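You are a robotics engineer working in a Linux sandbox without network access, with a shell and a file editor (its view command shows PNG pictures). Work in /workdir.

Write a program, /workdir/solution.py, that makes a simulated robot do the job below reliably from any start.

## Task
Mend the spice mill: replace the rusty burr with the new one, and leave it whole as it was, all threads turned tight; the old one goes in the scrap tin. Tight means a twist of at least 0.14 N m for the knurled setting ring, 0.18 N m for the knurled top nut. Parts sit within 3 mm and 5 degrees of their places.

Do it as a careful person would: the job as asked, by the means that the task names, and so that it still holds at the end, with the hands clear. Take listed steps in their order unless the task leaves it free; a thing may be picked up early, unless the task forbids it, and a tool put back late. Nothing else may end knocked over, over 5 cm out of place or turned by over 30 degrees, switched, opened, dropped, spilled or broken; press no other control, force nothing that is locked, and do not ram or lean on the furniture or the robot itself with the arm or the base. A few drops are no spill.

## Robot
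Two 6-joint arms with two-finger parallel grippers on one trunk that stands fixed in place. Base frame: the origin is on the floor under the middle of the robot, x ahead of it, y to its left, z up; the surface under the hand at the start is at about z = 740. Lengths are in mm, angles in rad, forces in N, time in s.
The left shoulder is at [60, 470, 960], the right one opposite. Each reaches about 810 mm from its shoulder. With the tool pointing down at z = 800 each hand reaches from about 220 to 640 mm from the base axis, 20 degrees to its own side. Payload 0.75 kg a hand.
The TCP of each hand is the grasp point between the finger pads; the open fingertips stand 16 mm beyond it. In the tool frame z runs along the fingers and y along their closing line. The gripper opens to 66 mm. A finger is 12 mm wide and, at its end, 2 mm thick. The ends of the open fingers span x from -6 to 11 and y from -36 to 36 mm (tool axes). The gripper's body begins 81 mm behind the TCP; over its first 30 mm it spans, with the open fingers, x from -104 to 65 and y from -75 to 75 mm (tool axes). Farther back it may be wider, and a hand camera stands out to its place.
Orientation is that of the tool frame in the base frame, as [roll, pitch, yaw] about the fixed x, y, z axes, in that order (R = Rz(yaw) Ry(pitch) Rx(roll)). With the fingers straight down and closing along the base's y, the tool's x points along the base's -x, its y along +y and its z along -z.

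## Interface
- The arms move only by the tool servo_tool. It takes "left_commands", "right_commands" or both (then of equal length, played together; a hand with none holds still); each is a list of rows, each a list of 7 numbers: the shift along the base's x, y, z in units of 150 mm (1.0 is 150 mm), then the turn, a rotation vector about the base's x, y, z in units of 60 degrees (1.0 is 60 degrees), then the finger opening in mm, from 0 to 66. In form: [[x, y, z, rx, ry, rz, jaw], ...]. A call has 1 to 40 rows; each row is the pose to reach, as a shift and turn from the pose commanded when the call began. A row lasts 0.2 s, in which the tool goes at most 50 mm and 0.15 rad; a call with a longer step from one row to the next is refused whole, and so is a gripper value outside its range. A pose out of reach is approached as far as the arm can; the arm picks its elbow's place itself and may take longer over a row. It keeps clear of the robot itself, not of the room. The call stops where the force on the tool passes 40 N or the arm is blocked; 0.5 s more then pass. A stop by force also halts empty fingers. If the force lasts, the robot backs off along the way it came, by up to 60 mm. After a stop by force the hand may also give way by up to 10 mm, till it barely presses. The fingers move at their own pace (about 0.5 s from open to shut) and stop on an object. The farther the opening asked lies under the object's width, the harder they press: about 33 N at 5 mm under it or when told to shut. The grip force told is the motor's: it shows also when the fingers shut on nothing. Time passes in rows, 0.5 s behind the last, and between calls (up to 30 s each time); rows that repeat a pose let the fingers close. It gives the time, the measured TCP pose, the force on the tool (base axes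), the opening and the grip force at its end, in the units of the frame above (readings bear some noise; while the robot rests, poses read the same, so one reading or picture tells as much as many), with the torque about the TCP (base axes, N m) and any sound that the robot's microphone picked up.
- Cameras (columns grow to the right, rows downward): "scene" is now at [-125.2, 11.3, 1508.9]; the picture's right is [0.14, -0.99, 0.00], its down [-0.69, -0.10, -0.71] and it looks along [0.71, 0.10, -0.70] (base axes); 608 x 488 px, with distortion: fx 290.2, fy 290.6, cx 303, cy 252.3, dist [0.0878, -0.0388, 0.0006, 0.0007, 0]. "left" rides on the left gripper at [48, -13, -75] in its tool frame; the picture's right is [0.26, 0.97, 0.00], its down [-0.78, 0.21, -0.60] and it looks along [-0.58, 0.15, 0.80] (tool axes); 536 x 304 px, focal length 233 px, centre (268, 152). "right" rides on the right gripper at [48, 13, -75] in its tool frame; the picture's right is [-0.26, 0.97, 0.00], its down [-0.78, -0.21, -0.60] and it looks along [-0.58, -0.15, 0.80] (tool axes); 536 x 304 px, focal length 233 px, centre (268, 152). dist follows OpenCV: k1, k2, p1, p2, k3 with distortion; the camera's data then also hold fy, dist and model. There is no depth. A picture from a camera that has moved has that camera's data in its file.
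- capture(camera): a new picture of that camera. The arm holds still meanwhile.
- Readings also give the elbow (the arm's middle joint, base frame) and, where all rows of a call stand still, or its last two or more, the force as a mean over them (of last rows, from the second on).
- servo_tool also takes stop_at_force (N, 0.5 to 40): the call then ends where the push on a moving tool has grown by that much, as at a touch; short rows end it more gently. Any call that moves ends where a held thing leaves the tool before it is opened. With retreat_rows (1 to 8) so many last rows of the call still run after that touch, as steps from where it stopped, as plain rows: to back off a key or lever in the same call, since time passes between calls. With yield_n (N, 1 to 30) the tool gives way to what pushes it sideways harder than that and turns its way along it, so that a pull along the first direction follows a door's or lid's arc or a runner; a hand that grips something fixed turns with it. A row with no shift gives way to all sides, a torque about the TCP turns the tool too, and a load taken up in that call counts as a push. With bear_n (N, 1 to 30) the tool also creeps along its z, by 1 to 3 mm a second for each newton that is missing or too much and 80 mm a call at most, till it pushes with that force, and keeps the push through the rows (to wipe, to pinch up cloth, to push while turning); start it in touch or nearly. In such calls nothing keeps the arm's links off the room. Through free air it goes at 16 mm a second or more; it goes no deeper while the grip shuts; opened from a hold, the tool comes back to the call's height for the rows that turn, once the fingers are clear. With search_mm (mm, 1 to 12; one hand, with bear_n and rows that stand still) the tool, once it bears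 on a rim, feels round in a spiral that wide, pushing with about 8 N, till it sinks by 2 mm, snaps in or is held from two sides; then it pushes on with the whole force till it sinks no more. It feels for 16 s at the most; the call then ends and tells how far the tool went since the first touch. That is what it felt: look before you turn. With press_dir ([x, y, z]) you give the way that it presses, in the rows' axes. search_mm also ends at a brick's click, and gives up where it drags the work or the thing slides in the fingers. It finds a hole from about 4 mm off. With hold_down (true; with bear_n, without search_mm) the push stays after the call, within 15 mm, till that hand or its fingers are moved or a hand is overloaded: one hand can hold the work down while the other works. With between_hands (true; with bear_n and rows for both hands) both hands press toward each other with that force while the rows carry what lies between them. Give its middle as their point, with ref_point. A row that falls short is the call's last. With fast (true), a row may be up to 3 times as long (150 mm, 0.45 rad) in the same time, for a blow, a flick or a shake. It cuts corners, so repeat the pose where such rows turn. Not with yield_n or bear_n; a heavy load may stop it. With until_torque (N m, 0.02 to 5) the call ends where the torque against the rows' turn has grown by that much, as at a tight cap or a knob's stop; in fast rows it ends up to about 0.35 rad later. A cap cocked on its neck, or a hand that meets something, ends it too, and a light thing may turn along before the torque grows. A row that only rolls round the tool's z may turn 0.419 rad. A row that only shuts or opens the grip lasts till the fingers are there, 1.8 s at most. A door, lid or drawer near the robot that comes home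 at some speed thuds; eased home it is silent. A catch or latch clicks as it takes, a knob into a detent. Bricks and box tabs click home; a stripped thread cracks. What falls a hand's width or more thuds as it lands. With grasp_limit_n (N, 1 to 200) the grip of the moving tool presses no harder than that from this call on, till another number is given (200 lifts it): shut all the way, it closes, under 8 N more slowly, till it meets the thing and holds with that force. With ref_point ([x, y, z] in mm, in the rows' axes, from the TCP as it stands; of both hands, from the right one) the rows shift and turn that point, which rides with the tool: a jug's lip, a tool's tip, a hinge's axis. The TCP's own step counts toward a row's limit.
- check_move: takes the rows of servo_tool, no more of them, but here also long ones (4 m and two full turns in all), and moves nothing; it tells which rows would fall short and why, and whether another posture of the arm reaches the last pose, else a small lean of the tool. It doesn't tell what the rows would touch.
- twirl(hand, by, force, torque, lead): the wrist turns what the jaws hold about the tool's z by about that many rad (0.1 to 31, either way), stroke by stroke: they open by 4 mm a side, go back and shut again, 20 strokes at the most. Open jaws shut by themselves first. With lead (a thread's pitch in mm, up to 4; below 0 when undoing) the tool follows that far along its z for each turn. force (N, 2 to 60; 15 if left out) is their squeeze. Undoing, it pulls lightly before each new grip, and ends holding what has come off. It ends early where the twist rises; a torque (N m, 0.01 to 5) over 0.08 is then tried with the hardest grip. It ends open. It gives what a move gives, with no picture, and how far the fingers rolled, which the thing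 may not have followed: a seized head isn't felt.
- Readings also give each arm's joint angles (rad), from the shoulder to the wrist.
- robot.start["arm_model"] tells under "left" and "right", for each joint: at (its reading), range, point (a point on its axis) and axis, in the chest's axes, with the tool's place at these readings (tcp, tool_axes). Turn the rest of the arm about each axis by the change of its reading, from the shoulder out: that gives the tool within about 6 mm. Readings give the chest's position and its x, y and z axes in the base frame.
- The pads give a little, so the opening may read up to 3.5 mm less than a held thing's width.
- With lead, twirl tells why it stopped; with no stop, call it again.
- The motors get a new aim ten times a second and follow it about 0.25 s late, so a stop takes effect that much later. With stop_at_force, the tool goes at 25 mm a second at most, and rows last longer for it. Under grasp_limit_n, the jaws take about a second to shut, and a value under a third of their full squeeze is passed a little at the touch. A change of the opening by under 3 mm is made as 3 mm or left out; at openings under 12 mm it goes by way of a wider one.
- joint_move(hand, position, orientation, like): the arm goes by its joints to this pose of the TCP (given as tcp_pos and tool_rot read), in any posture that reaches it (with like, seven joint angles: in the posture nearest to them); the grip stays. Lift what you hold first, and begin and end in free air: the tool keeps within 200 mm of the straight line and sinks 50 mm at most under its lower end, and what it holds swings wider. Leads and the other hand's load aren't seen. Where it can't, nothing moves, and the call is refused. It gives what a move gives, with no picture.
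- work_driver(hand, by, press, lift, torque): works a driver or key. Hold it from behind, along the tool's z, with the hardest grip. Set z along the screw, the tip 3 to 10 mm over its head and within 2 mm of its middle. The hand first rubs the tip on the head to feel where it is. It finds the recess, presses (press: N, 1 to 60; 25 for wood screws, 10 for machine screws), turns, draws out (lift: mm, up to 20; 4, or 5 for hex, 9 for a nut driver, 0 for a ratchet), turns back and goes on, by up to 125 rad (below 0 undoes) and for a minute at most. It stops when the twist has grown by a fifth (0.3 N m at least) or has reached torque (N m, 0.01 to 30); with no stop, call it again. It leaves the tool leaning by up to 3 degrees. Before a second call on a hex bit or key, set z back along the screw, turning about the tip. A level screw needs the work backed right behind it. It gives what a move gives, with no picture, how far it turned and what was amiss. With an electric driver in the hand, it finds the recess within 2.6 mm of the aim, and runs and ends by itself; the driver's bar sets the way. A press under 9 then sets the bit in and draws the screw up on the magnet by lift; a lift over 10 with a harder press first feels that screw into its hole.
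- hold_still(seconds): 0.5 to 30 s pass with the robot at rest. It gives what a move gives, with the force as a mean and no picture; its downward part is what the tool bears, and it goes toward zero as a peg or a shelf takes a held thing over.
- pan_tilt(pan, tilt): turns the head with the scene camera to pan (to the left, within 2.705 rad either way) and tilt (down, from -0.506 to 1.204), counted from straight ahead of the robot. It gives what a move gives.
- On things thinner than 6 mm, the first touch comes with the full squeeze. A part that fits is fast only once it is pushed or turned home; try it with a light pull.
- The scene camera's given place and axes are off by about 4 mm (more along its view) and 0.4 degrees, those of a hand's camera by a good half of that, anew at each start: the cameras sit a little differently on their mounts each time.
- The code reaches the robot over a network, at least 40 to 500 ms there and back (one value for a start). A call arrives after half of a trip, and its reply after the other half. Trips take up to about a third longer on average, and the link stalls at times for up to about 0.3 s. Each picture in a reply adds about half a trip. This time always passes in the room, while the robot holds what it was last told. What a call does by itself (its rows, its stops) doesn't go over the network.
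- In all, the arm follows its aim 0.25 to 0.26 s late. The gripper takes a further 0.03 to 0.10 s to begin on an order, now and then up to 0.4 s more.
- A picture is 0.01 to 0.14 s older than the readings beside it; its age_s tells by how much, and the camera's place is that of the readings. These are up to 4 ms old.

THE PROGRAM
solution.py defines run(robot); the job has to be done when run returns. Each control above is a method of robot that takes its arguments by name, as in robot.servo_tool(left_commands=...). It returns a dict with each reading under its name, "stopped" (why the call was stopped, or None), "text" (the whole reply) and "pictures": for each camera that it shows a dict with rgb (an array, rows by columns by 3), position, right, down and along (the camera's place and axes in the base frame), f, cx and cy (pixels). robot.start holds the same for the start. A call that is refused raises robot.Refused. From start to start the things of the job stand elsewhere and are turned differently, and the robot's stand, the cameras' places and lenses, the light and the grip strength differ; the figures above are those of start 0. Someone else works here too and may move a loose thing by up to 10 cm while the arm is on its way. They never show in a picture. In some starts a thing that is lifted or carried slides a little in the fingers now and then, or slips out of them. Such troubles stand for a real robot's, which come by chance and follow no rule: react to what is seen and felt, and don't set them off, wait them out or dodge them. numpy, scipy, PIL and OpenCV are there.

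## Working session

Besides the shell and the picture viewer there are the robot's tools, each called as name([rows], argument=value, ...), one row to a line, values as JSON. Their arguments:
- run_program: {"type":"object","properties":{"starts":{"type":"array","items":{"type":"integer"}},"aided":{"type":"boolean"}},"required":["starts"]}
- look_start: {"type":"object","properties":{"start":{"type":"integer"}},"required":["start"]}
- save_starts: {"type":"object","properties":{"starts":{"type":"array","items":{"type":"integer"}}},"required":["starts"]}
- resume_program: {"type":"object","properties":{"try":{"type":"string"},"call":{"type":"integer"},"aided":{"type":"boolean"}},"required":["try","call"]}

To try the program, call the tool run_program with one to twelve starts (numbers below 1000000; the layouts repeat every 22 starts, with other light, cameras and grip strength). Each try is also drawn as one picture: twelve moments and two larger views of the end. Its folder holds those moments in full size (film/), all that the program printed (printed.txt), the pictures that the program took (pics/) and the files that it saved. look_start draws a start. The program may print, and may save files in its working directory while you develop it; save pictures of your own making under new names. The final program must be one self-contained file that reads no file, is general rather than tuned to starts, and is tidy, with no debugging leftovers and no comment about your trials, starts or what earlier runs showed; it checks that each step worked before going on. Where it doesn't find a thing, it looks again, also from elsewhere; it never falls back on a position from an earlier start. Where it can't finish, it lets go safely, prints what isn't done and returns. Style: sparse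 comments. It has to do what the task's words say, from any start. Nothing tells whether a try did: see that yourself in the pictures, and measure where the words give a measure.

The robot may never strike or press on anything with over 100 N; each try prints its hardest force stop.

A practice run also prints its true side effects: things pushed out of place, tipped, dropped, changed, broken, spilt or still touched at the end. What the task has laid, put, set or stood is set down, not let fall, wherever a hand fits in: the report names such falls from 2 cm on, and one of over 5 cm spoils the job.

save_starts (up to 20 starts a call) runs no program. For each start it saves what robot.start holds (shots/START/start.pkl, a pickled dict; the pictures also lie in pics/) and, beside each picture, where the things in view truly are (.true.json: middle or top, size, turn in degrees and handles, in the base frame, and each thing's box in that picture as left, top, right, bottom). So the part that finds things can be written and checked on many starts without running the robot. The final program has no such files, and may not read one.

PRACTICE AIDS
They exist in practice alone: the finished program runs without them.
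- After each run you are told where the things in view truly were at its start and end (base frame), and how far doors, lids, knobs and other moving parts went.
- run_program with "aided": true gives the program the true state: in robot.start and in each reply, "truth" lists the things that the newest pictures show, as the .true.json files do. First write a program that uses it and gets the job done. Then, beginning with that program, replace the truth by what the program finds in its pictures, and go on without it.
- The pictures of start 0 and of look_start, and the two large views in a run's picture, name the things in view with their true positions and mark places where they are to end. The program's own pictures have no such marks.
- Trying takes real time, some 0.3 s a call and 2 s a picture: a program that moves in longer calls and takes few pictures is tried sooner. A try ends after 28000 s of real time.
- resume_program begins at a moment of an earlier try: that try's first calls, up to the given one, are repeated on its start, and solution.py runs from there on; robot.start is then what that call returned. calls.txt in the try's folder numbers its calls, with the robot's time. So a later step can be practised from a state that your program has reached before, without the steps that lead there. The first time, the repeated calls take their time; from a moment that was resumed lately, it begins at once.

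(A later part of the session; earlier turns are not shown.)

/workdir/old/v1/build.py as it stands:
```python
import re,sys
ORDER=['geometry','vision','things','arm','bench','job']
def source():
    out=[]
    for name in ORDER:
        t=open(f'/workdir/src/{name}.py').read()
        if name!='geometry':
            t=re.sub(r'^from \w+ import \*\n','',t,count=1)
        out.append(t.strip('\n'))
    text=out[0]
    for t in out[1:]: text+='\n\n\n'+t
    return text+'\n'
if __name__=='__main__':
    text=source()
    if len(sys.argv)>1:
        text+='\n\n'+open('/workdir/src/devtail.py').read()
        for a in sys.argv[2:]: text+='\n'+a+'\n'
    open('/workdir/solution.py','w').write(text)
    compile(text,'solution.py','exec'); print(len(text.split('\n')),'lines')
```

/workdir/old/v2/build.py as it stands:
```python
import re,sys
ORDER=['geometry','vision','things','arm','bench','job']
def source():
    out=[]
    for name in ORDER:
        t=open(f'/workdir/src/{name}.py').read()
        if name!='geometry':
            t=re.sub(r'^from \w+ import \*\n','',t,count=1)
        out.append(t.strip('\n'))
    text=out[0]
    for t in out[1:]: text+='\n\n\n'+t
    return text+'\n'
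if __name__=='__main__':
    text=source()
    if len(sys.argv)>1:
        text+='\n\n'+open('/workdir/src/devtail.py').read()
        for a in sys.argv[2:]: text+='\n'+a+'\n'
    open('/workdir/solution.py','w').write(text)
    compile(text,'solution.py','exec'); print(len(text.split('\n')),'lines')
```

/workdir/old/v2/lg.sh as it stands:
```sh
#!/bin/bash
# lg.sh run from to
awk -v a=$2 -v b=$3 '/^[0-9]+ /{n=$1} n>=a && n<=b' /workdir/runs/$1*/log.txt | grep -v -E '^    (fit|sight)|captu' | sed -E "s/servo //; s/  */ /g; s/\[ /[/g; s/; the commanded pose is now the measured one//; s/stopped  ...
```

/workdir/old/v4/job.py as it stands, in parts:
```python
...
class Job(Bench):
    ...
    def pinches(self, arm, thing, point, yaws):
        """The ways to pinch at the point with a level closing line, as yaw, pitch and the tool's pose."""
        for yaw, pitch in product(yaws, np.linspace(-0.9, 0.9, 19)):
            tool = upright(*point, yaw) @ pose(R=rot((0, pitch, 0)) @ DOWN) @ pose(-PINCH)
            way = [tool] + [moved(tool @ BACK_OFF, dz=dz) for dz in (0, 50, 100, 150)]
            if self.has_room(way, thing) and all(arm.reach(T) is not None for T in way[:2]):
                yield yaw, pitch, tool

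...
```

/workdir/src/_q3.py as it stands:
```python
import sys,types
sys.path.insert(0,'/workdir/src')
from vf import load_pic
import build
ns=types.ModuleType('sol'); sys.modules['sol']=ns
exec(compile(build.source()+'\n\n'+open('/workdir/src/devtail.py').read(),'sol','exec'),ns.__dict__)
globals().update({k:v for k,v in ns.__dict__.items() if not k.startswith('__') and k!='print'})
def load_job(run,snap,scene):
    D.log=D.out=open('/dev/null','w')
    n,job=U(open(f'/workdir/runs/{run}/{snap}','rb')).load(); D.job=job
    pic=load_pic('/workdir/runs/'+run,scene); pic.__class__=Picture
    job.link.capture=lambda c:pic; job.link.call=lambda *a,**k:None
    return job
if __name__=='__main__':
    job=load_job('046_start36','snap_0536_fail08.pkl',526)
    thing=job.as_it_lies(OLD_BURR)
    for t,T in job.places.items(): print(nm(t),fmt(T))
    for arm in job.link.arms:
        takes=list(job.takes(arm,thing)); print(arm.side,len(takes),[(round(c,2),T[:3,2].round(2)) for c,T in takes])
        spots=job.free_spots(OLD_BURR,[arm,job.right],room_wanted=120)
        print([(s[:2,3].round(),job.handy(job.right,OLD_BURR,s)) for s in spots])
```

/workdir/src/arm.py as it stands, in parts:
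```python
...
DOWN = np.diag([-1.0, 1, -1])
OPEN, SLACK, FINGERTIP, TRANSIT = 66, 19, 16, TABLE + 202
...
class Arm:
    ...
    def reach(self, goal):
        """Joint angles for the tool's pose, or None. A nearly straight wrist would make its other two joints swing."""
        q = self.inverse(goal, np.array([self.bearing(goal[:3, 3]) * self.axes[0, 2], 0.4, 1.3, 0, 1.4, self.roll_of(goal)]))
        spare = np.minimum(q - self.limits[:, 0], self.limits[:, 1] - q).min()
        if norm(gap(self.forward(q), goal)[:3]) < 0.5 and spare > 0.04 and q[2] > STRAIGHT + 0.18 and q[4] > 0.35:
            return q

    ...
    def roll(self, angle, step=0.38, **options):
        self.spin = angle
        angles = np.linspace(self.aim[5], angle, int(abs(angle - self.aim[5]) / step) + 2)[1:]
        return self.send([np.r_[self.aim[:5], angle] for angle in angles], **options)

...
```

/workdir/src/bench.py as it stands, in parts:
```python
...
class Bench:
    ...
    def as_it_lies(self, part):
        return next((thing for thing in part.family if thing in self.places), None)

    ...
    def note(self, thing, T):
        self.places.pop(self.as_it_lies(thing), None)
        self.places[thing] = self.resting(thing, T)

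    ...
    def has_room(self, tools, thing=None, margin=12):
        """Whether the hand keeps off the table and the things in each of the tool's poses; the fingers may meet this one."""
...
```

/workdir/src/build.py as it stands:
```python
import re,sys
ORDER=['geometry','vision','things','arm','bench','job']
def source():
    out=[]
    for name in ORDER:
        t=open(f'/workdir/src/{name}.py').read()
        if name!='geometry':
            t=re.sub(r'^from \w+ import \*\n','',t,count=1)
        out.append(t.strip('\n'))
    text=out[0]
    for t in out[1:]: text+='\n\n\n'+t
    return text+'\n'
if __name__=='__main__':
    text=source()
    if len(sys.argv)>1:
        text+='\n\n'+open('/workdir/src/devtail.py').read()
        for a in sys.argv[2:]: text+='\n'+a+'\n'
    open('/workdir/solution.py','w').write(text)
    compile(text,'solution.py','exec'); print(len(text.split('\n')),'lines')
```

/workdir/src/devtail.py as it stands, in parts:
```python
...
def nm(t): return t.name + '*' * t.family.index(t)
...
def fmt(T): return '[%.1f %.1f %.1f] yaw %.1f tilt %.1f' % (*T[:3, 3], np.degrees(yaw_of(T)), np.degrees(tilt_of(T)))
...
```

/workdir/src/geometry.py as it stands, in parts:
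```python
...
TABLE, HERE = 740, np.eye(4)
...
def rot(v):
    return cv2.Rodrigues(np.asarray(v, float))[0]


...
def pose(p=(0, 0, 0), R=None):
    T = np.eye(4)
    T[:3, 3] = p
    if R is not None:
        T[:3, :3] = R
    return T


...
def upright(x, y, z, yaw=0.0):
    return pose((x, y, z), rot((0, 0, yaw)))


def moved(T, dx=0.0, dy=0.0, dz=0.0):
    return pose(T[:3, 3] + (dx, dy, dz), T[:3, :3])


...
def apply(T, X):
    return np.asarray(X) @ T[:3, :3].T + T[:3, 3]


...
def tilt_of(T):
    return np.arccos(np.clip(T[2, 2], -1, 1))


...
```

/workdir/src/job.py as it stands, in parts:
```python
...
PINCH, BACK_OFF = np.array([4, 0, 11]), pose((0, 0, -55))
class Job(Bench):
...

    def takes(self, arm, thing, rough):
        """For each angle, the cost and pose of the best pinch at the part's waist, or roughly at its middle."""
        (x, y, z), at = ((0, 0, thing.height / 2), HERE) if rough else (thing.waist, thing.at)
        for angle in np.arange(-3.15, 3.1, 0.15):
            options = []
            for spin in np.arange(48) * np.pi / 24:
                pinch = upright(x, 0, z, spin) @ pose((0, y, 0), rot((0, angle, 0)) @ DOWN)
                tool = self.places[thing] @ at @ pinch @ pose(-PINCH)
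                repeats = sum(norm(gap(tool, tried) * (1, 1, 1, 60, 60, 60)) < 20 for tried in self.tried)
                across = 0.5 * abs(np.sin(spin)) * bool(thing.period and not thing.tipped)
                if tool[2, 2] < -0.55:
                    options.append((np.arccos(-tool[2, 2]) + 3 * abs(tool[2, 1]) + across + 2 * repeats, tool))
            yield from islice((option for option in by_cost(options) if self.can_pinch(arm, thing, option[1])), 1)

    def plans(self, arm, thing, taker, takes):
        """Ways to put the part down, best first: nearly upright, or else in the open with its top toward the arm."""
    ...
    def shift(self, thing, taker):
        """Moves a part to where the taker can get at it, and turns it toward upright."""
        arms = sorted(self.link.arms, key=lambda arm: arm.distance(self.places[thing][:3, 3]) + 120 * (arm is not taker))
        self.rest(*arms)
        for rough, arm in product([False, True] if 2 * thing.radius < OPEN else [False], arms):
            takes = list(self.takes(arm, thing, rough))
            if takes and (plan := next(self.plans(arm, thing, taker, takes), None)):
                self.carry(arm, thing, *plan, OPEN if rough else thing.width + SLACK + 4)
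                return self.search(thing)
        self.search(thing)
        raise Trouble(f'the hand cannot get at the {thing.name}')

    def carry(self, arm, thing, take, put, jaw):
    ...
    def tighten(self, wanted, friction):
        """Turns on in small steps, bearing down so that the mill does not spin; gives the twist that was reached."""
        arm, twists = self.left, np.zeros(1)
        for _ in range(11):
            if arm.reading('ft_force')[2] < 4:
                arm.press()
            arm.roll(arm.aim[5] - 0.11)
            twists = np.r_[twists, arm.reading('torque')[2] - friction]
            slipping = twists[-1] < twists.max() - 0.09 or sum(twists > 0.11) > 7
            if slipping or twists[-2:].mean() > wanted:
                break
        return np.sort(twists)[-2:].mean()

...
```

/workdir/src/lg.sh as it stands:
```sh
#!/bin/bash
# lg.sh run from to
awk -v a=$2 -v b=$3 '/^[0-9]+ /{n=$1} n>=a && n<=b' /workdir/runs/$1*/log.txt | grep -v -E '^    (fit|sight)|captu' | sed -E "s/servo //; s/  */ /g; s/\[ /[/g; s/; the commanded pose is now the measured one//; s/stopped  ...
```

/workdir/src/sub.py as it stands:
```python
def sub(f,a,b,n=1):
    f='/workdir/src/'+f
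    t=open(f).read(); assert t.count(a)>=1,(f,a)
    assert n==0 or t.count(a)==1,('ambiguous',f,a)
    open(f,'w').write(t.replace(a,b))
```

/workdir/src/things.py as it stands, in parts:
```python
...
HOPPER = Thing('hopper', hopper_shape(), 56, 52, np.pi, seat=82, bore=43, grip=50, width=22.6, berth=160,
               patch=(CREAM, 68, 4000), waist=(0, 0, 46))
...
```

```bash
cd /workdir/src; ls ../runs/059_start94 | grep -v pics | tr '\n' ' '; grep -n "scene" ../runs/059_start94/calls.txt | sed -n 1,60p | cut -c1-110 | tail -30; ./lg.sh 059_start94 415 470 200 | head -70
```

```text
calls.txt film film.png fits.pkl log.txt moves.pkl out.txt printed.txt snap_0000_step00.pkl snap_0010_step01.pkl snap_0044_step02.pkl snap_0083_step03.pkl snap_0160_grip.pkl snap_0166_step04.pkl snap_0192_grip.pkl snap_0198_step05.pkl snap_0246_grip.pkl snap_0252_step06.pkl snap_0276_grip.pkl snap_0281_step07.pkl snap_0304_grip.pkl snap_0310_step08.pkl snap_0334_grip.pkl snap_0343_step09.pkl snap_0360_grip.pkl snap_0376_step10.pkl snap_0389_grip.pkl snap_0410_step11.pkl snap_0422_fail11.pkl snap_0436_step11.pkl snap_0446_fail11.pkl snap_0451_step11.pkl snap_0460_fail11.pkl snap_0465_step11.pkl snap_0474_fail11.pkl snap_0479_step11.pkl snap_0488_fail11.pkl snap_0493_step11.pkl snap_0502_fail11.pkl snap_0507_step11.pkl snap_0516_fail11.pkl snap_0521_step11.pkl snap_0530_fail11.pkl solution.py  * #415 817s located hopper [365.6 307.1 740.0] yaw -126.6 TRUE#415 [374.0, 303.0] foot 740.0 yaw -127.0 tilt 0 
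416 819.8 l 4 p [367.1 307.5 838.5] j6 1.43 F [-1.5 0.5 0.7] Tz 0.06 o 42.1
417 821.3 l 3 p [367.1 307.3 796.6] j6 1.42 F [0.4 -0.6 1.7] Tz -0.01 o 42.1
418 822.8 l 3 p [367.7 307.8 791.3] j6 1.44 F [1.1 0.2 0.1] Tz -0.02 o 42.1
419 824.2 l 3 p [366.5 309.2 790. ] j6 1.44 F [-1.7 0.9 1. ] Tz -0.02 o 42.1
420 826.3 l 2 p [366.8 308.2 790.1] j6 1.45 F [0.1 0.5 0.6] Tz -0.01 o 23.4
 shut miss [0.22 0.95 -0.05]
421 828.1 l 8 p [367.9 308.3 917. ] j6 1.45 F [-0.4 1.2 -1.4] Tz 0.01 o 0.0 STOP5: the held thing left the tool
 * #421 828s > STOP5: the held thing left the tool
422 829.3 anchor p [367.1 308.3 917.2] j6 1.45 F [-0.1 -0.2 -0.3] Tz 0.01 o 0.0
 * #422 829s PRINT Trying to fit the hopper: the hopper left the fingers.
423 830.7 l 2 p [366. 308.9 917.1] j6 1.45 F [0.2 0.5 -0.8] Tz -0.01 o 19.0
424 832.2 l 3 p [365.3 309.6 960.5] j6 1.45 F [0.2 -0.2 -1.7] Tz -0.01 o 19.0
425 833.4 anchor p [364.6 308.9 960.8] j6 1.45 F [0.3 -0.3 0.8] Tz 0.03 o 19.0
426 834.5 r 1 p [338.1 -402.2 1059.3] j6 -0.00 F [0. -0.7 -1.3] Tz -0.06 o 66.0
427 835.6 anchor p [338.1 -402.1 1059.5] j6 -0.00 F [0.5 1.1 0.3] Tz 0.01 o 66.0
428 840.1 l 18 p [338.7 538.7 1051. ] j6 0.02 F [-2.6 -1.5 -0.9] Tz 0.01 o 19.0
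429 841.5 pan_t l 0 {'pan': 0.05, 'tilt': 0.85} p [339.1 538.9 1051.2] j6 0.02 F [-1.4 -1.1 0. ] Tz 0.04 o 19.0
431 846.7 l 16 p [327.6 366.7 958.7] j6 -1.19 F [0.2 -0.2 1.9] Tz -0.02 o 66.0
432 848.7 l 5 p [328.6 365. 880.6] j6 -1.20 F [0.2 -0.1 -0.3] Tz 0.06 o 66.0
434 851.6 l 7 p [326.3 366.3 878.5] j6 1.20 F [-1.1 0.1 0.5] Tz -0.06 o 66.0
435 853.1 l 3 p [305.5 320.9 879.2] j6 1.22 F [-1.6 0.9 -0.8] Tz 0.07 o 66.0
 * #436 853s recognise 0.59 hopper* hint [336. 334.] [317.8 327.0 740.0] yaw 162.0 TRUE#436 [330.0, 323.0] foot 718.0 yaw -113.0 tilt 71
 * #436 853s FOUND search hopper* [317.8 327.0 740.0] yaw 162.0 TRUE#436 [330.0, 323.0] foot 718.0 yaw -113.0 tilt 71
 * #436 853s == step 11 fit the hopper wall 1522
437 882.4 l 4 p [303.9 320.8 960.1] j6 1.22 F [-0.7 -1. -2. ] Tz -0.01 o 66.0
438 886.7 l 17 p [339.1 539.8 1051.5] j6 0.02 F [-1.1 -1.3 -0.8] Tz 0.03 o 66.0
439 888.5 pan_t l 0 {'pan': 0.05, 'tilt': 0.85} p [339.3 539.9 1051.8] j6 0.01 F [-0.9 -0.4 -0.6] Tz 0.02 o 66.0
441 893.1 l 15 p [325. 369.2 959.7] j6 -1.19 F [0.2 -0.3 1.5] Tz 0.06 o 66.0
442 895.0 l 5 p [325.9 367.8 881.1] j6 -1.20 F [0.2 -0.8 0.4] Tz 0.04 o 66.0
444 897.8 l 7 p [325.3 367.6 880.4] j6 1.20 F [0.4 -0.7 0.5] Tz -0.03 o 66.0
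445 899.4 l 3 p [303.3 319.9 880.6] j6 1.22 F [-0.4 0. -0.9] Tz -0.02 o 66.0
 * #446 899s recognise 0.60 hopper* hint [333. 336.] [318.4 328.8 740.0] yaw 162.0 TRUE#446 [330.0, 323.0] foot 718.0 yaw -113.0 tilt 71
 * #446 899s FOUND search hopper* [318.4 328.8 740.0] yaw 162.0 TRUE#446 [330.0, 323.0] foot 718.0 yaw -113.0 tilt 71
 * #446 899s PRINT Trying to fit the hopper: the hand cannot get at the hopper.
447 930.1 l 1 p [302.4 319.8 880.8] j6 1.23 F [-0.2 0.6 -1.5] Tz -0.02 o 66.0
448 931.8 l 4 p [301.8 318.9 957.8] j6 1.23 F [0.2 0.1 -1.3] Tz -0.03 o 66.0
449 932.9 anchor p [301.5 318.3 958.6] j6 1.23 F [0.2 -0.4 0.2] Tz 0.04 o 66.0
450 934.0 r 1 p [335.8 -402.3 1061.5] j6 -0.00 F [-0.6 -0.3 -0.1] Tz 0.01 o 66.0
451 935.1 anchor p [335.7 -402.3 1061.6] j6 -0.00 F [0.6 0. -1.2] Tz 0.0 o 66.0
 * #451 935s == step 11 fit the hopper wall 1645
452 939.4 l 17 p [339.4 539.1 1051.2] j6 0.02 F [-1.8 -1.2 -1.5] Tz 0.06 o 66.0
453 941.2 pan_t l 0 {'pan': 0.05, 'tilt': 0.85} p [339.7 539.3 1051.5] j6 0.02 F [-1.2 -1.8 -1.5] Tz 0.04 o 66.0
455 945.8 l 15 p [325.3 367.5 959.9] j6 -1.19 F [0.4 -0.4 1.8] Tz 0.01 o 66.0
456 947.7 l 5 p [326. 366.5 881.5] j6 -1.21 F [-0.6 0.1 0.5] Tz -0.01 o 66.0
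458 950.6 l 7 p [325.2 367. 879.7] j6 1.20 F [1. 0.5 -0.1] Tz -0.03 o 66.0
459 952.1 l 3 p [302.7 319.4 880.7] j6 1.22 F [-1.3 0.7 -0.1] Tz 0.01 o 66.0
 * #460 952s recognise 0.53 hopper* hint [333. 335.] [319.0 329.4 740.0] yaw 162.0 TRUE#460 [330.0, 323.0] foot 718.0 yaw -113.0 tilt 71
 * #460 952s FOUND search hopper* [319.0 329.4 740.0] yaw 162.0 TRUE#460 [330.0, 323.0] foot 718.0 yaw -113.0 tilt 71
 * #460 952s PRINT Trying to fit the hopper: the hand cannot get at the hopper.
461 978.5 l 1 p [302.5 318.9 881.5] j6 1.22 F [-0.6 -0.3 0. ] Tz 0.0 o 66.0
462 980.2 l 4 p [301.4 319.1 959.3] j6 1.22 F [0.3 -0.6 -1.5] Tz 0.03 o 66.0
463 981.3 anchor p [301. 318.6 959.6] j6 1.22 F [1.3 -0.1 -1.7] Tz 0.03 o 66.0
464 982.3 r 1 p [333.8 -402.1 1063.3] j6 -0.00 F [0.8 -0.5 -1. ] Tz 0.05 o 66.0
465 983.4 anchor p [333.6 -402.1 1063.4] j6 -0.00 F [1.2 0.2 -0.2] Tz 0.05 o 66.0
 * #465 983s == step 11 fit the hopper wall 1736
466 987.7 l 17 p [338.4 538.6 1050.5] j6 0.02 F [-2.3 -1.1 -2. ] Tz 0.01 o 66.0
467 989.7 pan_t l 0 {'pan': 0.05, 'tilt': 0.85} p [338.7 538.7 1050.9] j6 0.02 F [-1.1 -0.7 -1.4] Tz 0.01 o 66.0
469 994.2 l 15 p [326.1 366.9 959.1] j6 -1.18 F [0.8 -0.1 1.3] Tz 0.02 o 66.0
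470 996.1 l 5 p [326.4 366.9 881.1] j6 -1.20 F [0.6 -1. 0.5] Tz -0.03 o 66.0
```

```bash
cd /workdir/src; cat > _s3.py <<'E'
from _q3 import *
import sys
P=lambda *a: sys.stdout.write(' '.join(map(str,a))+'\n')
job=load_job('059_start94','snap_0436_step11.pkl',430)
h=job.as_it_lies(HOPPER)
for t,T in job.places.items(): P(nm(t),fmt(T))
for arm in job.link.arms:
    t0=time.time()
    takes=list(job.takes(arm,h,False))
    P(arm.side,len(takes),[(round(c,2),T[:3,3].round(),T[:3,2].round(2)) for c,T in takes],'%.0fs'%(time.time()-t0))
    plan=takes and next(job.plans(arm,h,job.left,takes),None)
    P(plan)
arm=job.left
thing=h
(x,y,z),at=thing.waist,thing.at
for angle in np.arange(-3.15,3.1,0.3):
    options=[]
    for spin in np.arange(48)*np.pi/24:
        pinch = upright(x, 0, z, spin) @ pose((0, y, 0), rot((0, angle, 0)) @ DOWN)
        tool = job.places[thing] @ at @ pinch @ pose(-PINCH)
        if tool[2,2]<-0.55:
            way = [tool] + [moved(tool @ BACK_OFF, dz=dz) for dz in (0, 50, 100, 150)]
            tips = apply(tool, [(4, side * (thing.width + SLACK) / 2, FINGERTIP) for side in (-1, 1)])
            options.append((tips[:,2].min()>TABLE, job.has_room(way,thing), [arm.reach(T) is not None for T in way[:2]]))
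    P(round(angle,2),len(options),sum(o[0] for o in options),sum(o[1] for o in options),sum(o[2][0] for o in options),sum(o[2][1] for o in options))
E
python _s3.py
```

```text
top nut [305.4 -11.0 740.0] yaw 75.5 tilt 0.0
crank [382.5 447.7 740.0] yaw -97.7 tilt 0.0
setting ring [315.2 157.7 740.0] yaw -149.7 tilt 0.0
rusty burr [657.0 -128.7 744.0] yaw -179.0 tilt 0.0
scrap tin [652.8 -129.5 740.0] yaw -91.0 tilt 0.0
tray [479.4 -85.1 740.0] yaw 25.9 tilt 0.0
new burr [387.3 68.0 740.0] yaw 42.0 tilt 0.0
mill [494.4 178.9 740.0] yaw -133.0 tilt 0.0
hopper* [317.8 327.0 740.0] yaw 162.0 tilt 0.0
left 0 [] 0s
[]
right 0 [] 0s
[]
-3.15 0 0 0 0 0
-2.85 0 0 0 0 0
-2.55 0 0 0 0 0
-2.25 0 0 0 0 0
-1.95 11 11 0 6 6
-1.65 13 13 0 7 7
-1.35 15 13 0 9 9
-1.05 17 14 0 7 10
-0.75 17 14 0 3 6
-0.45 13 13 0 6 9
-0.15 0 0 0 0 0
0.15 0 0 0 0 0
0.45 13 13 1 9 10
0.75 17 14 0 12 13
1.05 17 14 0 15 17
1.35 15 13 0 15 15
1.65 13 13 0 13 13
1.95 11 11 0 11 11
2.25 0 0 0 0 0
2.55 0 0 0 0 0
2.85 0 0 0 0 0
```

```bash
cd /workdir/src; cat > _s4.py <<'E'
from _q3 import *
import sys
P=lambda *a: sys.stdout.write(' '.join(map(str,a))+'\n')
job=load_job('059_start94','snap_0436_step11.pkl',430)
h=job.as_it_lies(HOPPER)
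for xy in (318,327),(370,310),(420,330),(380,240),(520,320),(400,50),(600,200):
    row=[]
    t0=time.time()
    for yaw in np.arange(0,360,45):
        job.note(h,upright(*xy,740,np.radians(yaw)))
        res='-'
        for arm in job.link.arms:
            takes=list(job.takes(arm,h,False))
            if takes:
                res='t'
                plan=next(job.plans(arm,h,job.left,takes),None)
                if plan:
                    take,put=plan
                    res='%s%.0f'%(arm.side[0],np.degrees(tilt_of(put@inv(take)@job.places[h]@h.at))); break
        row.append(res)
    P(xy,row,'%.0fs'%(time.time()-t0)); sys.stdout.flush()
E
timeout 550 python _s4.py
```

```text
(318, 327) ['l0', 'l0', 'l0', 'l0', '-', 'l0', 'l0', 'l0'] 4s
(370, 310) ['l0', 'l0', 'l0', 'l0', 'l0', 'l0', 'l0', '-'] 4s
(420, 330) ['l0', 'l0', 'l0', 'l0', 'l0', 'l0', 'l0', '-'] 4s
(380, 240) ['-', 'l0', 'l0', 'l0', 'l0', 'l0', 'l0', '-'] 4s
(520, 320) ['-', 'l0', 'l0', 'l0', 'l0', 'l0', '-', '-'] 5s
(400, 50) ['-', '-', 'l0', 'l0', 'l0', 'l0', 'r0', 'r0'] 5s
(600, 200) ['-', '-', 'l0', 'l0', '-', '-', '-', '-'] 7s
```

```bash
cd /workdir/src; mkdir -p ../old/v9; cp geometry.py vision.py things.py arm.py bench.py job.py ../old/v9/; cat > _e.py <<'E'
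from sub import sub
sub('job.py','''    def takes(self, arm, thing, rough):
        """For each angle, the cost and pose of the best pinch at the part's waist, or roughly at its middle."""
        (x, y, z), at = ((0, 0, thing.height / 2), HERE) if rough else (thing.waist, thing.at)
        for angle in np.arange(-3.15, 3.1, 0.15):
            options = []
            for spin in np.arange(48) * np.pi / 24:
                pinch = upright(x, 0, z, spin) @ pose((0, y, 0), rot((0, angle, 0)) @ DOWN)
                tool = self.places[thing] @ at @ pinch @ pose(-PINCH)
''','''    def pinches(self, thing):
        """Where the part can be pinched: the axis round which, the offset from it, the hand's angles and the opening."""
        (x, y, z), angles = thing.waist, np.arange(-3.15, 3.1, 0.15)
        yield thing.at @ pose((x, 0, z)), pose((0, y, 0)), angles, thing.width + SLACK + 4
        if 2 * thing.radius < OPEN:
            yield pose((0, 0, thing.height / 2)), HERE, angles, OPEN
        if thing in HOPPER.family:  # between its foot and its rim
            yield thing.at @ pose((0, 0, HOPPER.height / 2)), pose((0, -31, 0), rot((np.pi / 2, 0, 0))), [0], OPEN

    def takes(self, arm, thing, axis, offset, angles):
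        """For each angle, the cost and pose of the best such pinch."""
        for angle in angles:
            options = []
            for spin in np.arange(48) * np.pi / 24:
                pinch = axis @ upright(0, 0, 0, spin) @ offset @ pose(R=rot((0, angle, 0)) @ DOWN)
                tool = self.places[thing] @ pinch @ pose(-PINCH)
''')
sub('job.py','''        for rough, arm in product([False, True] if 2 * thing.radius < OPEN else [False], arms):
            takes = list(self.takes(arm, thing, rough))
            if takes and (plan := next(self.plans(arm, thing, taker, takes), None)):
                self.carry(arm, thing, *plan, OPEN if rough else thing.width + SLACK + 4)
''','''        for (*pinch, jaw), arm in product(self.pinches(thing), arms):
            takes = list(self.takes(arm, thing, *pinch))
            if takes and (plan := next(self.plans(arm, thing, taker, takes), None)):
                self.carry(arm, thing, *plan, jaw)
''')
sub('job.py','''            arm.roll(arm.aim[5] - 0.11)
''','''            arm.roll(arm.aim[5] - 0.11 / arm.held.pitch)
''')
E
python _e.py; cat > _s4.py <<'E'
from _q3 import *
import sys
P=lambda *a: sys.stdout.write(' '.join(map(str,a))+'\n')
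job=load_job('059_start94','snap_0436_step11.pkl',430)
h=job.as_it_lies(HOPPER)
def plan_for(h):
    for k,(*pinch,jaw) in enumerate(job.pinches(h)):
        for arm in job.link.arms:
            takes=list(job.takes(arm,h,*pinch))
            plan=takes and next(job.plans(arm,h,job.left,takes),None)
            if plan: return k,arm,plan
for xy in (318,327),(370,310),(420,330),(380,240),(520,320),(400,50),(600,200),(290,200),(620,330),(560,40):
    row=[]
    t0=time.time()
    for yaw in np.arange(0,360,45):
        job.note(h,upright(*xy,740,np.radians(yaw)))
        r=plan_for(h)
        if not r: row.append('-'); continue
        k,arm,(take,put)=r
        T=put@inv(take)@job.places[h]@h.at
        res='%d%s%.0f'%(k,arm.side[0],np.degrees(tilt_of(T)))
        if k:
            mid=apply(T,(0,0,28)); job.note(h,upright(*mid[:2],740,np.arctan2(T[1,2],T[0,2])))
            r=plan_for(h); res+='@%d,%d,%d>%s'%(*mid[:2],np.degrees(np.arctan2(T[1,2],T[0,2])),r and r[0])
        row.append(res)
    P(xy,' '.join(row),'%.0fs'%(time.time()-t0)); sys.stdout.flush()
E
timeout 550 python _s4.py
```

```text
(318, 327) 0l0 0l0 0l0 0l0 1l90@520,345,180>0 0l0 0l0 0l0 5s
(370, 310) 0l0 0l0 0l0 0l0 0l0 0l0 0l0 1l90@519,344,-180>0 5s
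(420, 330) 0l0 0l0 0l0 0l0 0l0 0l0 0l0 1l90@575,335,-180>0 4s
(380, 240) 1l90@520,345,180>0 0l0 0l0 0l0 0l0 0l0 0l0 1l90@520,345,-180>0 5s
(520, 320) 1l90@399,45,135>0 0l0 0l0 0l0 0l0 0l0 - 1l90@399,45,135>0 6s
(400, 50) 1l90@519,345,180>0 1l90@519,345,-180>0 0l0 0l0 0l0 0l0 0r0 0r0 6s
(600, 200) 1l90@519,345,180>0 - 0l0 0l0 - 1l90@519,345,-180>0 - 1l90@520,344,180>0 9s
(290, 200) 1l90@519,345,180>0 0l0 0l0 0l0 1l90@519,345,180>0 1l90@519,345,180>0 0l0 0l0 6s
(620, 330) 1l90@399,45,135>0 1l90@399,45,135>0 0l0 0l0 0l0 1l90@399,45,135>0 - 1l90@399,45,135>0 9s
(560, 40) 1l90@519,345,180>0 1l90@520,344,-180>0 1l90@519,344,180>0 1r90@334,-270,-135>0 0l0 0r0 0r0 1l90@520,345,-180>0 10s
```

```bash
cd /workdir; python src/build.py dev STOP=13 "RESUME='/workdir/runs/059_start94/snap_0436_step11.pkl'"
```

```text
2058 lines
```

resume_program(try="059_start94", call=436, aided=true)

```text
start 94: the program ran to its end; ended at 1883 s after 320 calls; force stops 0; side effects: none; picture: runs/060_start94/film.png
truly, at the start (base frame, mm): spice mill body middle [501.0, 172.0, 826.0], turned -133.0 degrees; new burr middle [481.0, -91.0, 761.0], turned -63.0 degrees; mill hopper middle [501.0, 172.0, 850.0], turned -133.0 degrees; mill crank middle [528.0, 201.0, 907.0], turned -133.0 degrees; knurled setting ring middle [501.0, 172.0, 884.0], turned -133.0 degrees; knurled top nut middle [501.0, 172.0, 910.0], turned -133.0 degrees; rusty burr middle [501.0, 172.0, 827.0], turned -133.0 degrees; scrap tin top [655.0, -135.0, 744.0], turned -90.0 degrees; spare part tray middle [481.0, -91.0, 746.0], turned -63.0 degrees
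truly, at the end (base frame, mm): spice mill body middle [501.0, 171.0, 826.0], turned -135.0 degrees; new burr middle [501.0, 170.0, 827.0], turned -37.0 degrees; mill hopper middle [501.0, 170.0, 850.0], turned 45.0 degrees; mill crank middle [399.0, 484.0, 756.0], turned -99.0 degrees; knurled setting ring middle [322.0, 153.0, 746.0], turned 51.0 degrees; knurled top nut middle [310.0, -15.0, 749.0], turned 65.0 degrees; rusty burr middle [660.0, -132.0, 761.0], turned -172.0 degrees; scrap tin top [655.0, -135.0, 744.0], turned -90.0 degrees; spare part tray middle [481.0, -91.0, 746.0], turned -63.0 degrees; small yellow t-shirt middle [612.0, 541.0, 774.0], its own corners (two of the hem, then the upper outer ends) [[612.0, 472.0, 742.0], [612.0, 529.0, 741.0], [706.0, 570.0, 741.0], [530.0, 482.0, 745.0]], the middle of its top edge [617.0, 632.0, 741.0], 21% lying open; spice mill leaflet middle [799.0, 172.0, 873.0], turned -84.0 degrees
#441 862s FOUND shift left hopper* take [334. 326. 824.] [-0.31  0.1  -0.95] side 0.32 put [540. 344. 834.] [ 0.  0. -1.] tilt 90
#473 918s FOUND search hopper* [553.3 339.0 740.0] yaw -178.7 tilt 0.0 TRUE#473 [566.0, 331.0] foot 716.0 yaw -96.0 tilt 71
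#478 956s FOUND shift left hopper* take [531. 389. 800.] [ 0.81  0.02 -0.59] side 0.00 put [372. 360. 795.] [-0.3   0.   -0.96] tilt 0
#542 1233s FOUND search hopper* [553.9 337.9 740.0] yaw 173.5 tilt 0.0 TRUE#542 [566.0, 331.0] foot 714.0 yaw -100.0 tilt 71
#546 1239s FOUND shift left hopper* take [542. 386. 812.] [ 0.81 -0.02 -0.58] side 0.24 put [372. 360. 795.] [-0.3   0.   -0.96] tilt 0
#567 1288s FOUND search hopper* [559.7 336.4 740.0] yaw 165.8 tilt 0.0 TRUE#567 [571.0, 331.0] foot 714.0 yaw -107.0 tilt 71
#572 1326s FOUND shift left hopper* take [547. 391. 788.] [ 0.77 -0.27 -0.58] side -0.24 put [372. 360. 795.] [-0.3   0.   -0.96] tilt 0
#593 1378s FOUND search hopper* [568.5 337.7 740.0] yaw 150.4 tilt 0.0 TRUE#593 [578.0, 329.0] foot 716.0 yaw -124.0 tilt 71
#598 1416s FOUND shift left hopper* take [521. 307. 794.] [ 0.7  -0.4  -0.59] side 0.00 put [330. 346. 798.] [ 0.21  0.21 -0.96] tilt 0
#660 1659s FOUND search hopper* [578.9 337.9 740.0] yaw 165.8 tilt 0.0 TRUE#660 [590.0, 329.0] foot 714.0 yaw -111.0 tilt 71
#660 1659s PRINT Trying to fit the hopper: the hopper lies badly.
#668 1670s FOUND shift left hopper* take [577. 369. 832.] [ 0.8   0.11 -0.58] side 0.67 put [373. 360. 794.] [-0.43  0.   -0.9 ] tilt 0
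#697 1731s FOUND search hopper [369.8 311.2 740.0] yaw 127.3 tilt 0.0 TRUE#697 [377.0, 306.0] foot 740.0 yaw -53.0 tilt 0
```

```bash
cd /workdir/src; ./lg.sh 060_start94 478 660 170 | grep -v "^ \* .*recognise" | head -150
```

```text
 * #478 956s FOUND shift left hopper* take [531. 389. 800.] [0.81 0.02 -0.59] side 0.00 put [372. 360. 795.] [-0.3 0. -0.96] tilt 0
479 961.5 l 15 p [486.9 387. 958.5] j6 0.61 F [0.8 0.2 1.6] Tz 0.03 o 46.0
480 969.8 l 37 p [488.4 385.9 834.2] j6 2.90 F [1.2 0.2 1.6] Tz 0.02 o 46.0
482 973.0 l 6 p [513.2 382.5 806.1] j6 2.77 F [-1.5 0.8 0.8] Tz -0.02 o 46.0
483 974.5 l 3 p [518.3 382. 801.5] j6 2.77 F [-3. -0.8 2.2] Tz -0.05 o 46.0
484 975.9 l 3 p [517.6 383.2 801.1] j6 2.77 F [-0.4 1.1 -0.4] Tz -0.02 o 46.0
485 978.4 l 2 p [517.7 383.7 801.1] j6 2.78 F [-0.6 -1. -0.8] Tz -0.03 o 0.0
486 980.0 l 2 p [517.5 384.7 800.9] j6 2.77 F [-1.2 -0.2 0.1] Tz 0.03 o 45.0
487 981.9 l 5 p [475.9 376.5 833.8] j6 2.70 F [3.1 0.4 -1.1] Tz -0.02 o 45.0
488 985.8 l 15 p [475.5 377.2 958.9] j6 1.83 F [-0.5 0.4 -1.8] Tz 0.02 o 45.0
489 987.9 l 5 p [476.8 377.9 961.4] j6 0.04 F [0.8 0.3 -1.2] Tz -0.01 o 45.0
490 992.2 l 17 p [340. 538.1 1052. ] j6 0.03 F [-1.4 -0.4 -1. ] Tz -0.03 o 45.0
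491 993.6 pan_t l 0 {'pan': 0.05, 'tilt': 0.85} p [340.2 538.2 1052.3] j6 0.03 F [-2.2 0. -1.1] Tz -0.06 o 45.0
493 998.4 l 15 p [544.4 371.3 959.5] j6 -1.13 F [-2.6 0.6 -1.4] Tz 0.04 o 66.0
494 1000.3 l 5 p [545.5 371.5 880.5] j6 -1.13 F [0.3 0.3 1.1] Tz -0.04 o 66.0
496 1003.2 l 7 p [544.3 371.5 878.6] j6 1.17 F [-0.2 0.6 0.6] Tz -0.02 o 66.0
497 1004.7 l 3 p [530.8 319.7 879.5] j6 1.19 F [-2.3 0.3 -1.1] Tz 0.01 o 66.0
499 1037.6 l 7 p [532.2 318.9 881.5] j6 -1.11 F [-1.9 1. -0.9] Tz 0.04 o 66.0
500 1039.6 l 6 p [656.6 325.8 874.8] j6 -1.12 F [-6.9 1.9 0.1] Tz -0.04 o 66.0
502 1042.5 l 7 p [657.1 325.7 871.6] j6 1.16 F [-1.4 0.4 0.1] Tz 0.0 o 66.0
503 1044.1 l 3 p [642.5 272.3 878.6] j6 1.18 F [1.7 -0.6 -0.2] Tz -0.02 o 66.0
505 1076.3 l 4 p [640.7 272.8 954. ] j6 1.17 F [-4.7 1.3 -0.6] Tz 0.01 o 66.0
506 1080.4 l 16 p [340.8 538.8 1053.3] j6 0.03 F [2.7 0.8 1.4] Tz 0.04 o 66.0
507 1084.3 r 15 p [428.5 -75. 958. ] j6 -1.18 F [-2.8 -3.8 -0.8] Tz 0.04 o 66.0
508 1086.2 r 5 p [426.8 -77.4 884.5] j6 -1.18 F [0. 0.2 0.7] Tz -0.02 o 66.0
510 1089.1 r 7 p [426.1 -76.5 880.5] j6 1.11 F [0. 0.2 0.2] Tz -0.03 o 66.0
511 1090.6 r 3 p [463.3 -115.6 883.3] j6 1.12 F [-2.8 -3.7 -0.3] Tz -0.04 o 66.0
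513 1122.9 r 4 p [461.7 -116. 958.5] j6 1.12 F [0.5 0.2 -1.1] Tz 0.03 o 66.0
514 1126.7 r 14 p [340.2 -399.4 1053.2] j6 -0.01 F [2.6 1.3 1. ] Tz 0.07 o 66.0
515 1128.8 l 6 p [400. 376.4 1057.4] j6 0.03 F [-2.6 0.3 -0.6] Tz 0.04 o 66.0
517 1132.9 l 12 p [671.3 308.2 954.1] j6 -1.11 F [-5.3 1.6 -1.4] Tz 0.04 o 66.0
518 1134.8 l 5 p [673.2 310.2 878.3] j6 -1.13 F [-2.7 0.9 -0.3] Tz 0.01 o 66.0
520 1137.7 l 7 p [675.2 309.5 874.1] j6 1.16 F [-5.4 0.7 0.2] Tz -0.01 o 66.0
521 1139.2 l 3 p [657.9 257. 874.3] j6 1.17 F [-1.8 0.6 0.2] Tz -0.04 o 66.0
523 1171.4 l 4 p [655.6 257.8 954.8] j6 1.17 F [-0.6 -0.3 -1.5] Tz 0.05 o 66.0
524 1174.2 l 9 p [417.8 288.2 1066.2] j6 1.15 F [1.8 -0.7 0.9] Tz -0.01 o 66.0
526 1176.9 l 6 p [415.3 289.4 1065.6] j6 -1.09 F [-0.1 -0.5 0. ] Tz -0.03 o 66.0
527 1179.0 l 6 p [459.8 447.3 1064.7] j6 -1.11 F [-2.1 -0.3 -1.5] Tz 0.0 o 66.0
529 1183.3 l 14 p [472.1 250. 1057.1] j6 0.02 F [-2.6 1.3 -1.3] Tz -0.03 o 66.0
531 1187.5 l 13 p [471.1 -8.2 946.8] j6 -1.12 F [-2.9 2.6 -1.4] Tz 0.0 o 66.0
532 1189.2 l 4 p [472. -7.4 874.2] j6 -1.12 F [-2.8 3.7 -0.1] Tz 0.01 o 66.0
534 1192.2 l 7 p [472.3 -8.2 871.3] j6 1.16 F [0.5 -1.8 -0.4] Tz -0.02 o 66.0
535 1193.7 l 3 p [429.3 -43.7 876.8] j6 1.18 F [-0.8 1.5 -0.2] Tz 0.01 o 66.0
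537 1225.9 l 4 p [428.7 -44.1 965.7] j6 1.17 F [-0.7 0.9 -0.4] Tz -0.02 o 66.0
538 1228.2 l 7 p [469.7 159.4 1066.4] j6 1.10 F [3.6 -3. 2.1] Tz 0.01 o 66.0
540 1231.0 l 6 p [467. 161. 1065.3] j6 -1.03 F [0.2 -1.1 0.7] Tz 0.0 o 66.0
541 1233.1 l 6 p [544.2 304.5 1065.6] j6 -1.05 F [-4.2 1.3 -2.2] Tz 0.01 o 66.0
 * #542 1233s FOUND search hopper* [553.9 337.9 740.0] yaw 173.5 TRUE#542 [566.0, 331.0] foot 714.0 yaw -100.0 tilt 71
543 1237.4 l 14 p [341.2 537.9 1050.8] j6 0.02 F [1.8 0.3 0.5] Tz 0.01 o 66.0
544 1239.2 pan_t l 0 {'pan': 0.05, 'tilt': 0.85} p [340.7 537.9 1050.7] j6 0.03 F [2.1 0.5 0.4] Tz -0.01 o 66.0
 * #546 1239s FOUND shift left hopper* take [542. 386. 812.] [0.81 -0.02 -0.58] side 0.24 put [372. 360. 795.] [-0.3 0. -0.96] tilt 0
547 1244.3 l 11 p [497.2 385. 958. ] j6 0.21 F [-0.6 -0.1 1.6] Tz -0.02 o 46.0
548 1252.9 l 38 p [498.5 385.7 845.8] j6 2.58 F [0.2 -0.3 1. ] Tz 0.02 o 46.0
550 1256.1 l 6 p [525.5 383.4 818.3] j6 2.43 F [-1.7 1.3 1.6] Tz -0.07 o 46.0
551 1257.6 l 3 p [532.7 382.3 813.4] j6 2.45 F [-2.3 0.2 0.1] Tz 0.0 o 46.0
552 1259.1 l 3 p [531.8 383.7 812.6] j6 2.43 F [-1.8 0.3 1.1] Tz 0.04 o 46.0
553 1260.6 l 3 p [531.4 383.3 811.8] j6 2.43 F [-0.3 0. -0.2] Tz -0.02 o 46.0
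554 1262.2 l 2 p [532.1 383. 812.3] j6 2.42 F [-1.8 -0.1 0.6] Tz -0.02 o 0.0
555 1263.9 l 2 p [533.3 383.7 813.4] j6 2.43 F [-2.6 0.6 -0.3] Tz -0.02 o 45.2
556 1265.8 l 5 p [488.2 376.5 845.2] j6 2.36 F [2.1 -0.5 -1.6] Tz -0.05 o 45.2
557 1269.6 l 14 p [488.6 377.6 958.4] j6 1.53 F [-1.5 0.1 -1.6] Tz -0.05 o 45.2
558 1271.2 l 4 p [489.4 377.3 960.4] j6 0.04 F [-0.7 -0.3 -0.9] Tz 0.02 o 45.2
559 1275.7 l 17 p [338.8 539.9 1050.9] j6 0.02 F [-1.5 -0.3 -1.6] Tz -0.06 o 45.2
560 1277.1 pan_t l 0 {'pan': 0.05, 'tilt': 0.85} p [339. 539.9 1051.3] j6 0.02 F [-2.5 0.1 -2.1] Tz -0.02 o 45.2
562 1281.9 l 15 p [553.1 371.8 957.7] j6 -1.13 F [-3.4 0.6 0.6] Tz 0.04 o 66.0
563 1283.8 l 5 p [554.5 371.2 880.4] j6 -1.13 F [0.1 -0.9 0.8] Tz 0.02 o 66.0
565 1286.7 l 7 p [553.7 370.8 879. ] j6 1.17 F [1.6 0.6 0.8] Tz -0.01 o 66.0
566 1288.2 l 3 p [541.5 320.4 879.4] j6 1.18 F [-3.6 0. 0.4] Tz -0.03 o 66.0
 * #567 1288s FOUND search hopper* [559.7 336.4 740.0] yaw 165.8 TRUE#567 [571.0, 331.0] foot 714.0 yaw -107.0 tilt 71
568 1320.5 l 4 p [541.6 320.4 958.8] j6 1.19 F [0. 0.5 -1.6] Tz -0.03 o 66.0
569 1324.4 l 15 p [340.5 538.3 1051.5] j6 0.03 F [1.8 0.4 0.8] Tz 0.06 o 66.0
570 1326.3 pan_t l 0 {'pan': 0.05, 'tilt': 0.85} p [340. 538.4 1051.4] j6 0.03 F [3.1 -0.2 0.2] Tz -0.01 o 66.0
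 * #572 1326s FOUND shift left hopper* take [547. 391. 788.] [0.77 -0.27 -0.58] side -0.24 put [372. 360. 795.] [-0.3 0. -0.96] tilt 0
573 1331.2 l 10 p [506.2 405.3 958.3] j6 -0.22 F [2. -0.4 1.4] Tz -0.05 o 46.0
574 1339.7 l 38 p [508.2 405.5 820.8] j6 -2.55 F [1.2 -0.1 1. ] Tz 0.03 o 46.0
576 1343.1 l 7 p [542.8 392.8 794.1] j6 -2.59 F [-1.9 0.4 2. ] Tz -0.03 o 46.0
577 1344.6 l 3 p [549.1 391.2 789. ] j6 -2.59 F [-2.4 1.2 1.8] Tz -0.01 o 46.0
578 1346.1 l 3 p [549.2 390.9 789.3] j6 -2.59 F [1.9 0.3 -0.6] Tz 0.03 o 46.0
579 1347.6 l 3 p [547.7 390.6 788.5] j6 -2.60 F [1.6 0.8 -0.3] Tz 0.01 o 46.0
580 1349.1 l 3 p [545.8 389.5 786.8] j6 -2.59 F [-0.8 -1. -0.8] Tz -0.04 o 46.0
581 1350.8 l 2 p [546.5 389.6 787.6] j6 -2.59 F [-0.8 0.8 0.6] Tz 0.0 o 0.0
582 1352.4 l 2 p [547.6 389.1 789.1] j6 -2.59 F [-0.3 0.1 0.3] Tz 0.04 o 45.8
583 1354.3 l 5 p [505.8 405.3 818.7] j6 -2.57 F [2. -0.1 -2. ] Tz -0.03 o 45.8
584 1362.7 l 37 p [504.6 404.4 957.9] j6 -0.25 F [0.4 -0.3 -1.3] Tz 0.04 o 45.8
585 1365.3 l 9 p [338.7 538.1 1051.7] j6 0.02 F [-0.8 -1.4 -1.4] Tz 0.03 o 45.8
586 1366.7 pan_t l 0 {'pan': 0.05, 'tilt': 0.85} p [338.7 538.3 1052.1] j6 0.02 F [0.1 -0.8 -1.6] Tz 0.04 o 45.8
588 1371.5 l 15 p [562.4 371.8 959.4] j6 -1.12 F [-3.3 0.5 -1.3] Tz 0.01 o 65.8
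589 1373.4 l 5 p [562.6 370.6 879. ] j6 -1.13 F [-0.2 -0.3 0.6] Tz 0.0 o 65.8
591 1376.2 l 7 p [562.4 370.6 876.2] j6 1.17 F [-1.5 0.4 0.4] Tz -0.01 o 65.8
592 1377.8 l 3 p [553.4 319.7 881.9] j6 1.18 F [-2.6 0.5 -0.6] Tz -0.01 o 65.8
 * #593 1378s FOUND search hopper* [568.5 337.7 740.0] yaw 150.4 TRUE#593 [578.0, 329.0] foot 716.0 yaw -124.0 tilt 71
594 1409.9 l 4 p [552.6 320.5 959.2] j6 1.19 F [-1.5 0.3 -2. ] Tz -0.02 o 65.8
595 1413.9 l 15 p [338.8 539.1 1053.3] j6 0.02 F [1.4 0.7 0.3] Tz 0.02 o 65.8
596 1415.8 pan_t l 0 {'pan': 0.05, 'tilt': 0.85} p [338.6 539.1 1053.1] j6 0.02 F [2.4 -0.2 1.2] Tz 0.02 o 65.8
 * #598 1416s FOUND shift left hopper* take [521. 307. 794.] [0.7 -0.4 -0.59] side 0.00 put [330. 346. 798.] [0.21 0.21 -0.96] tilt 0
599 1419.5 l 7 p [337.3 539.9 1052.6] j6 2.59 F [0.9 0. 0.7] Tz 0.01 o 65.8
600 1422.8 l 9 p [481.5 327.4 957.3] j6 2.61 F [-0.8 0.5 1.8] Tz 0.04 o 45.8
601 1431.3 l 38 p [485.1 328.5 827.9] j6 0.28 F [0. 0. 0.4] Tz -0.01 o 45.8
603 1434.9 l 8 p [520.4 305.5 801.6] j6 0.21 F [-3.3 1. 3.2] Tz 0.05 o 45.8
604 1436.4 l 3 p [527.4 302.6 799. ] j6 0.22 F [-4.2 1.3 4.6] Tz 0.01 o 45.5
605 1437.9 l 3 p [526.5 303.6 797.9] j6 0.22 F [0.5 0.4 1. ] Tz -0.03 o 45.8
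606 1439.4 l 3 p [524.8 303.4 796.1] j6 0.22 F [0.8 -0.1 0.3] Tz -0.01 o 45.8
607 1440.8 l 3 p [522.9 303.7 793.8] j6 0.24 F [-0.5 -0.7 0.2] Tz 0.03 o 45.8
608 1442.5 l 2 p [523.1 304.7 793.7] j6 0.23 F [-1.1 0.3 -1.1] Tz -0.01 o 0.0
609 1444.0 l 2 p [524.8 305.7 794.6] j6 0.22 F [0.1 -0.1 0.9] Tz 0.05 o 45.8
610 1445.9 l 5 p [485.7 324.2 826.1] j6 0.24 F [1.6 -0.5 -1.6] Tz 0.0 o 45.8
611 1454.7 l 39 p [485.4 324.6 957.5] j6 2.65 F [-0.7 0.5 -1.6] Tz 0.02 o 45.8
612 1457.0 l 7 p [484.7 323.4 958.9] j6 0.03 F [-1.3 0.1 -1.1] Tz 0.03 o 45.8
613 1459.4 l 8 p [340.3 538.8 1050.6] j6 0.02 F [-1.7 -0.2 -0.8] Tz 0.01 o 45.8
614 1460.8 pan_t l 0 {'pan': 0.05, 'tilt': 0.85} p [340.4 538.9 1050.8] j6 0.02 F [-1.4 -0.8 -1.2] Tz 0.0 o 45.8
616 1465.6 l 15 p [563.1 367.3 958.5] j6 -1.13 F [-4.6 0.6 -1.1] Tz 0.01 o 65.8
617 1467.5 l 5 p [563.9 367. 880.7] j6 -1.13 F [0.6 -0.5 0.5] Tz -0.03 o 65.8
619 1470.5 l 7 p [563.9 366.9 879.3] j6 1.17 F [0. 0.4 0.8] Tz -0.04 o 65.8
620 1472.1 l 3 p [549.4 315.6 878.4] j6 1.18 F [-1.5 -0.5 -0.4] Tz 0.0 o 65.8
622 1503.4 l 7 p [552.1 315.5 880.9] j6 -1.10 F [-0.6 -1. -0.9] Tz 0.01 o 65.8
623 1505.7 l 7 p [663.8 313.4 873.3] j6 -1.12 F [-5.9 1.2 0.4] Tz -0.02 o 65.8
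625 1508.6 l 7 p [664.1 313.3 865.2] j6 1.16 F [3.5 0.1 -0.3] Tz 0.03 o 65.8
626 1510.1 l 3 p [649.8 260.8 880.3] j6 1.18 F [-0.2 0.9 -1.7] Tz -0.02 o 65.8
628 1540.0 l 4 p [648.6 260.6 959.3] j6 1.17 F [2.7 -0.9 -0.1] Tz -0.02 o 65.8
629 1544.1 l 16 p [340.2 537.5 1051.2] j6 0.03 F [2.3 1.5 1.1] Tz 0.01 o 65.8
630 1548.1 r 15 p [422.9 -76.9 958.8] j6 -1.18 F [-2.9 -3.8 -0.4] Tz 0.04 o 66.0
631 1550.0 r 5 p [424.6 -76. 884.6] j6 -1.18 F [0.5 0.2 1.1] Tz -0.01 o 66.0
633 1552.8 r 7 p [425. -76.8 882.1] j6 1.11 F [-0.1 -0.2 0.9] Tz -0.04 o 66.0
634 1554.3 r 3 p [462. -114.5 882.7] j6 1.12 F [-3.6 -3.4 -0.6] Tz -0.01 o 66.0
636 1585.2 r 4 p [460.3 -113.7 957.5] j6 1.12 F [-1.1 0.5 -1.8] Tz -0.04 o 66.0
637 1588.9 r 14 p [338.1 -398.8 1053.3] j6 -0.02 F [2.2 -0.8 0.9] Tz 0.08 o 66.0
638 1591.0 l 6 p [423.4 372.9 1058.9] j6 0.03 F [-2.1 0. -1.1] Tz -0.01 o 65.8
640 1594.9 l 12 p [441. 285.6 1066.1] j6 1.14 F [-1.9 0.9 -1.1] Tz 0.01 o 65.8
642 1597.6 l 6 p [442. 284.6 1065.8] j6 -1.08 F [-2.3 1.4 -1.2] Tz 0.02 o 65.8
643 1599.7 l 6 p [482.1 441. 1066.8] j6 -1.09 F [-1.4 0. -0.4] Tz -0.03 o 65.8
645 1603.8 l 13 p [471.7 249.5 1057.2] j6 0.02 F [-2.6 1.9 -1.4] Tz 0.0 o 65.8
647 1607.2 l 9 p [337.5 536.5 1052.6] j6 0.03 F [2.2 0.5 1. ] Tz 0.04 o 65.8
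648 1611.1 r 15 p [439.8 -52.6 958.5] j6 -1.18 F [-3. -4.1 -1.2] Tz 0.0 o 66.0
649 1613.0 r 5 p [440.1 -52.7 883.7] j6 -1.18 F [0. 0.3 0.8] Tz 0.08 o 66.0
651 1615.8 r 7 p [439.6 -53.4 880.3] j6 1.10 F [-0.2 -0.1 1.1] Tz -0.01 o 66.0
652 1617.3 r 3 p [478. -90.4 883.2] j6 1.11 F [-3.5 -2.1 -1.4] Tz -0.01 o 66.0
654 1646.0 r 4 p [476.2 -90.7 953. ] j6 1.11 F [-1.2 -0.6 -2.1] Tz -0.01 o 66.0
655 1649.9 r 15 p [337.1 -398.9 1052.1] j6 -0.01 F [2. 1. 0.7] Tz 0.04 o 66.0
656 1654.2 l 17 p [467.2 157.6 1064.1] j6 1.09 F [-3.4 3.1 -1.8] Tz -0.03 o 65.8
658 1657.1 l 6 p [467.6 158. 1065.8] j6 -1.03 F [-3.6 2.5 -1.6] Tz 0.0 o 65.8
659 1659.2 l 6 p [544.5 303.1 1066.2] j6 -1.05 F [-3.6 0.8 -1.5] Tz -0.05 o 65.8
 * #660 1659s FOUND search hopper* [578.9 337.9 740.0] yaw 165.8 TRUE#660 [590.0, 329.0] foot 714.0 yaw -111.0 tilt 71
 * #660 1659s PRINT Trying to fit the hopper: the hopper lies badly.
```

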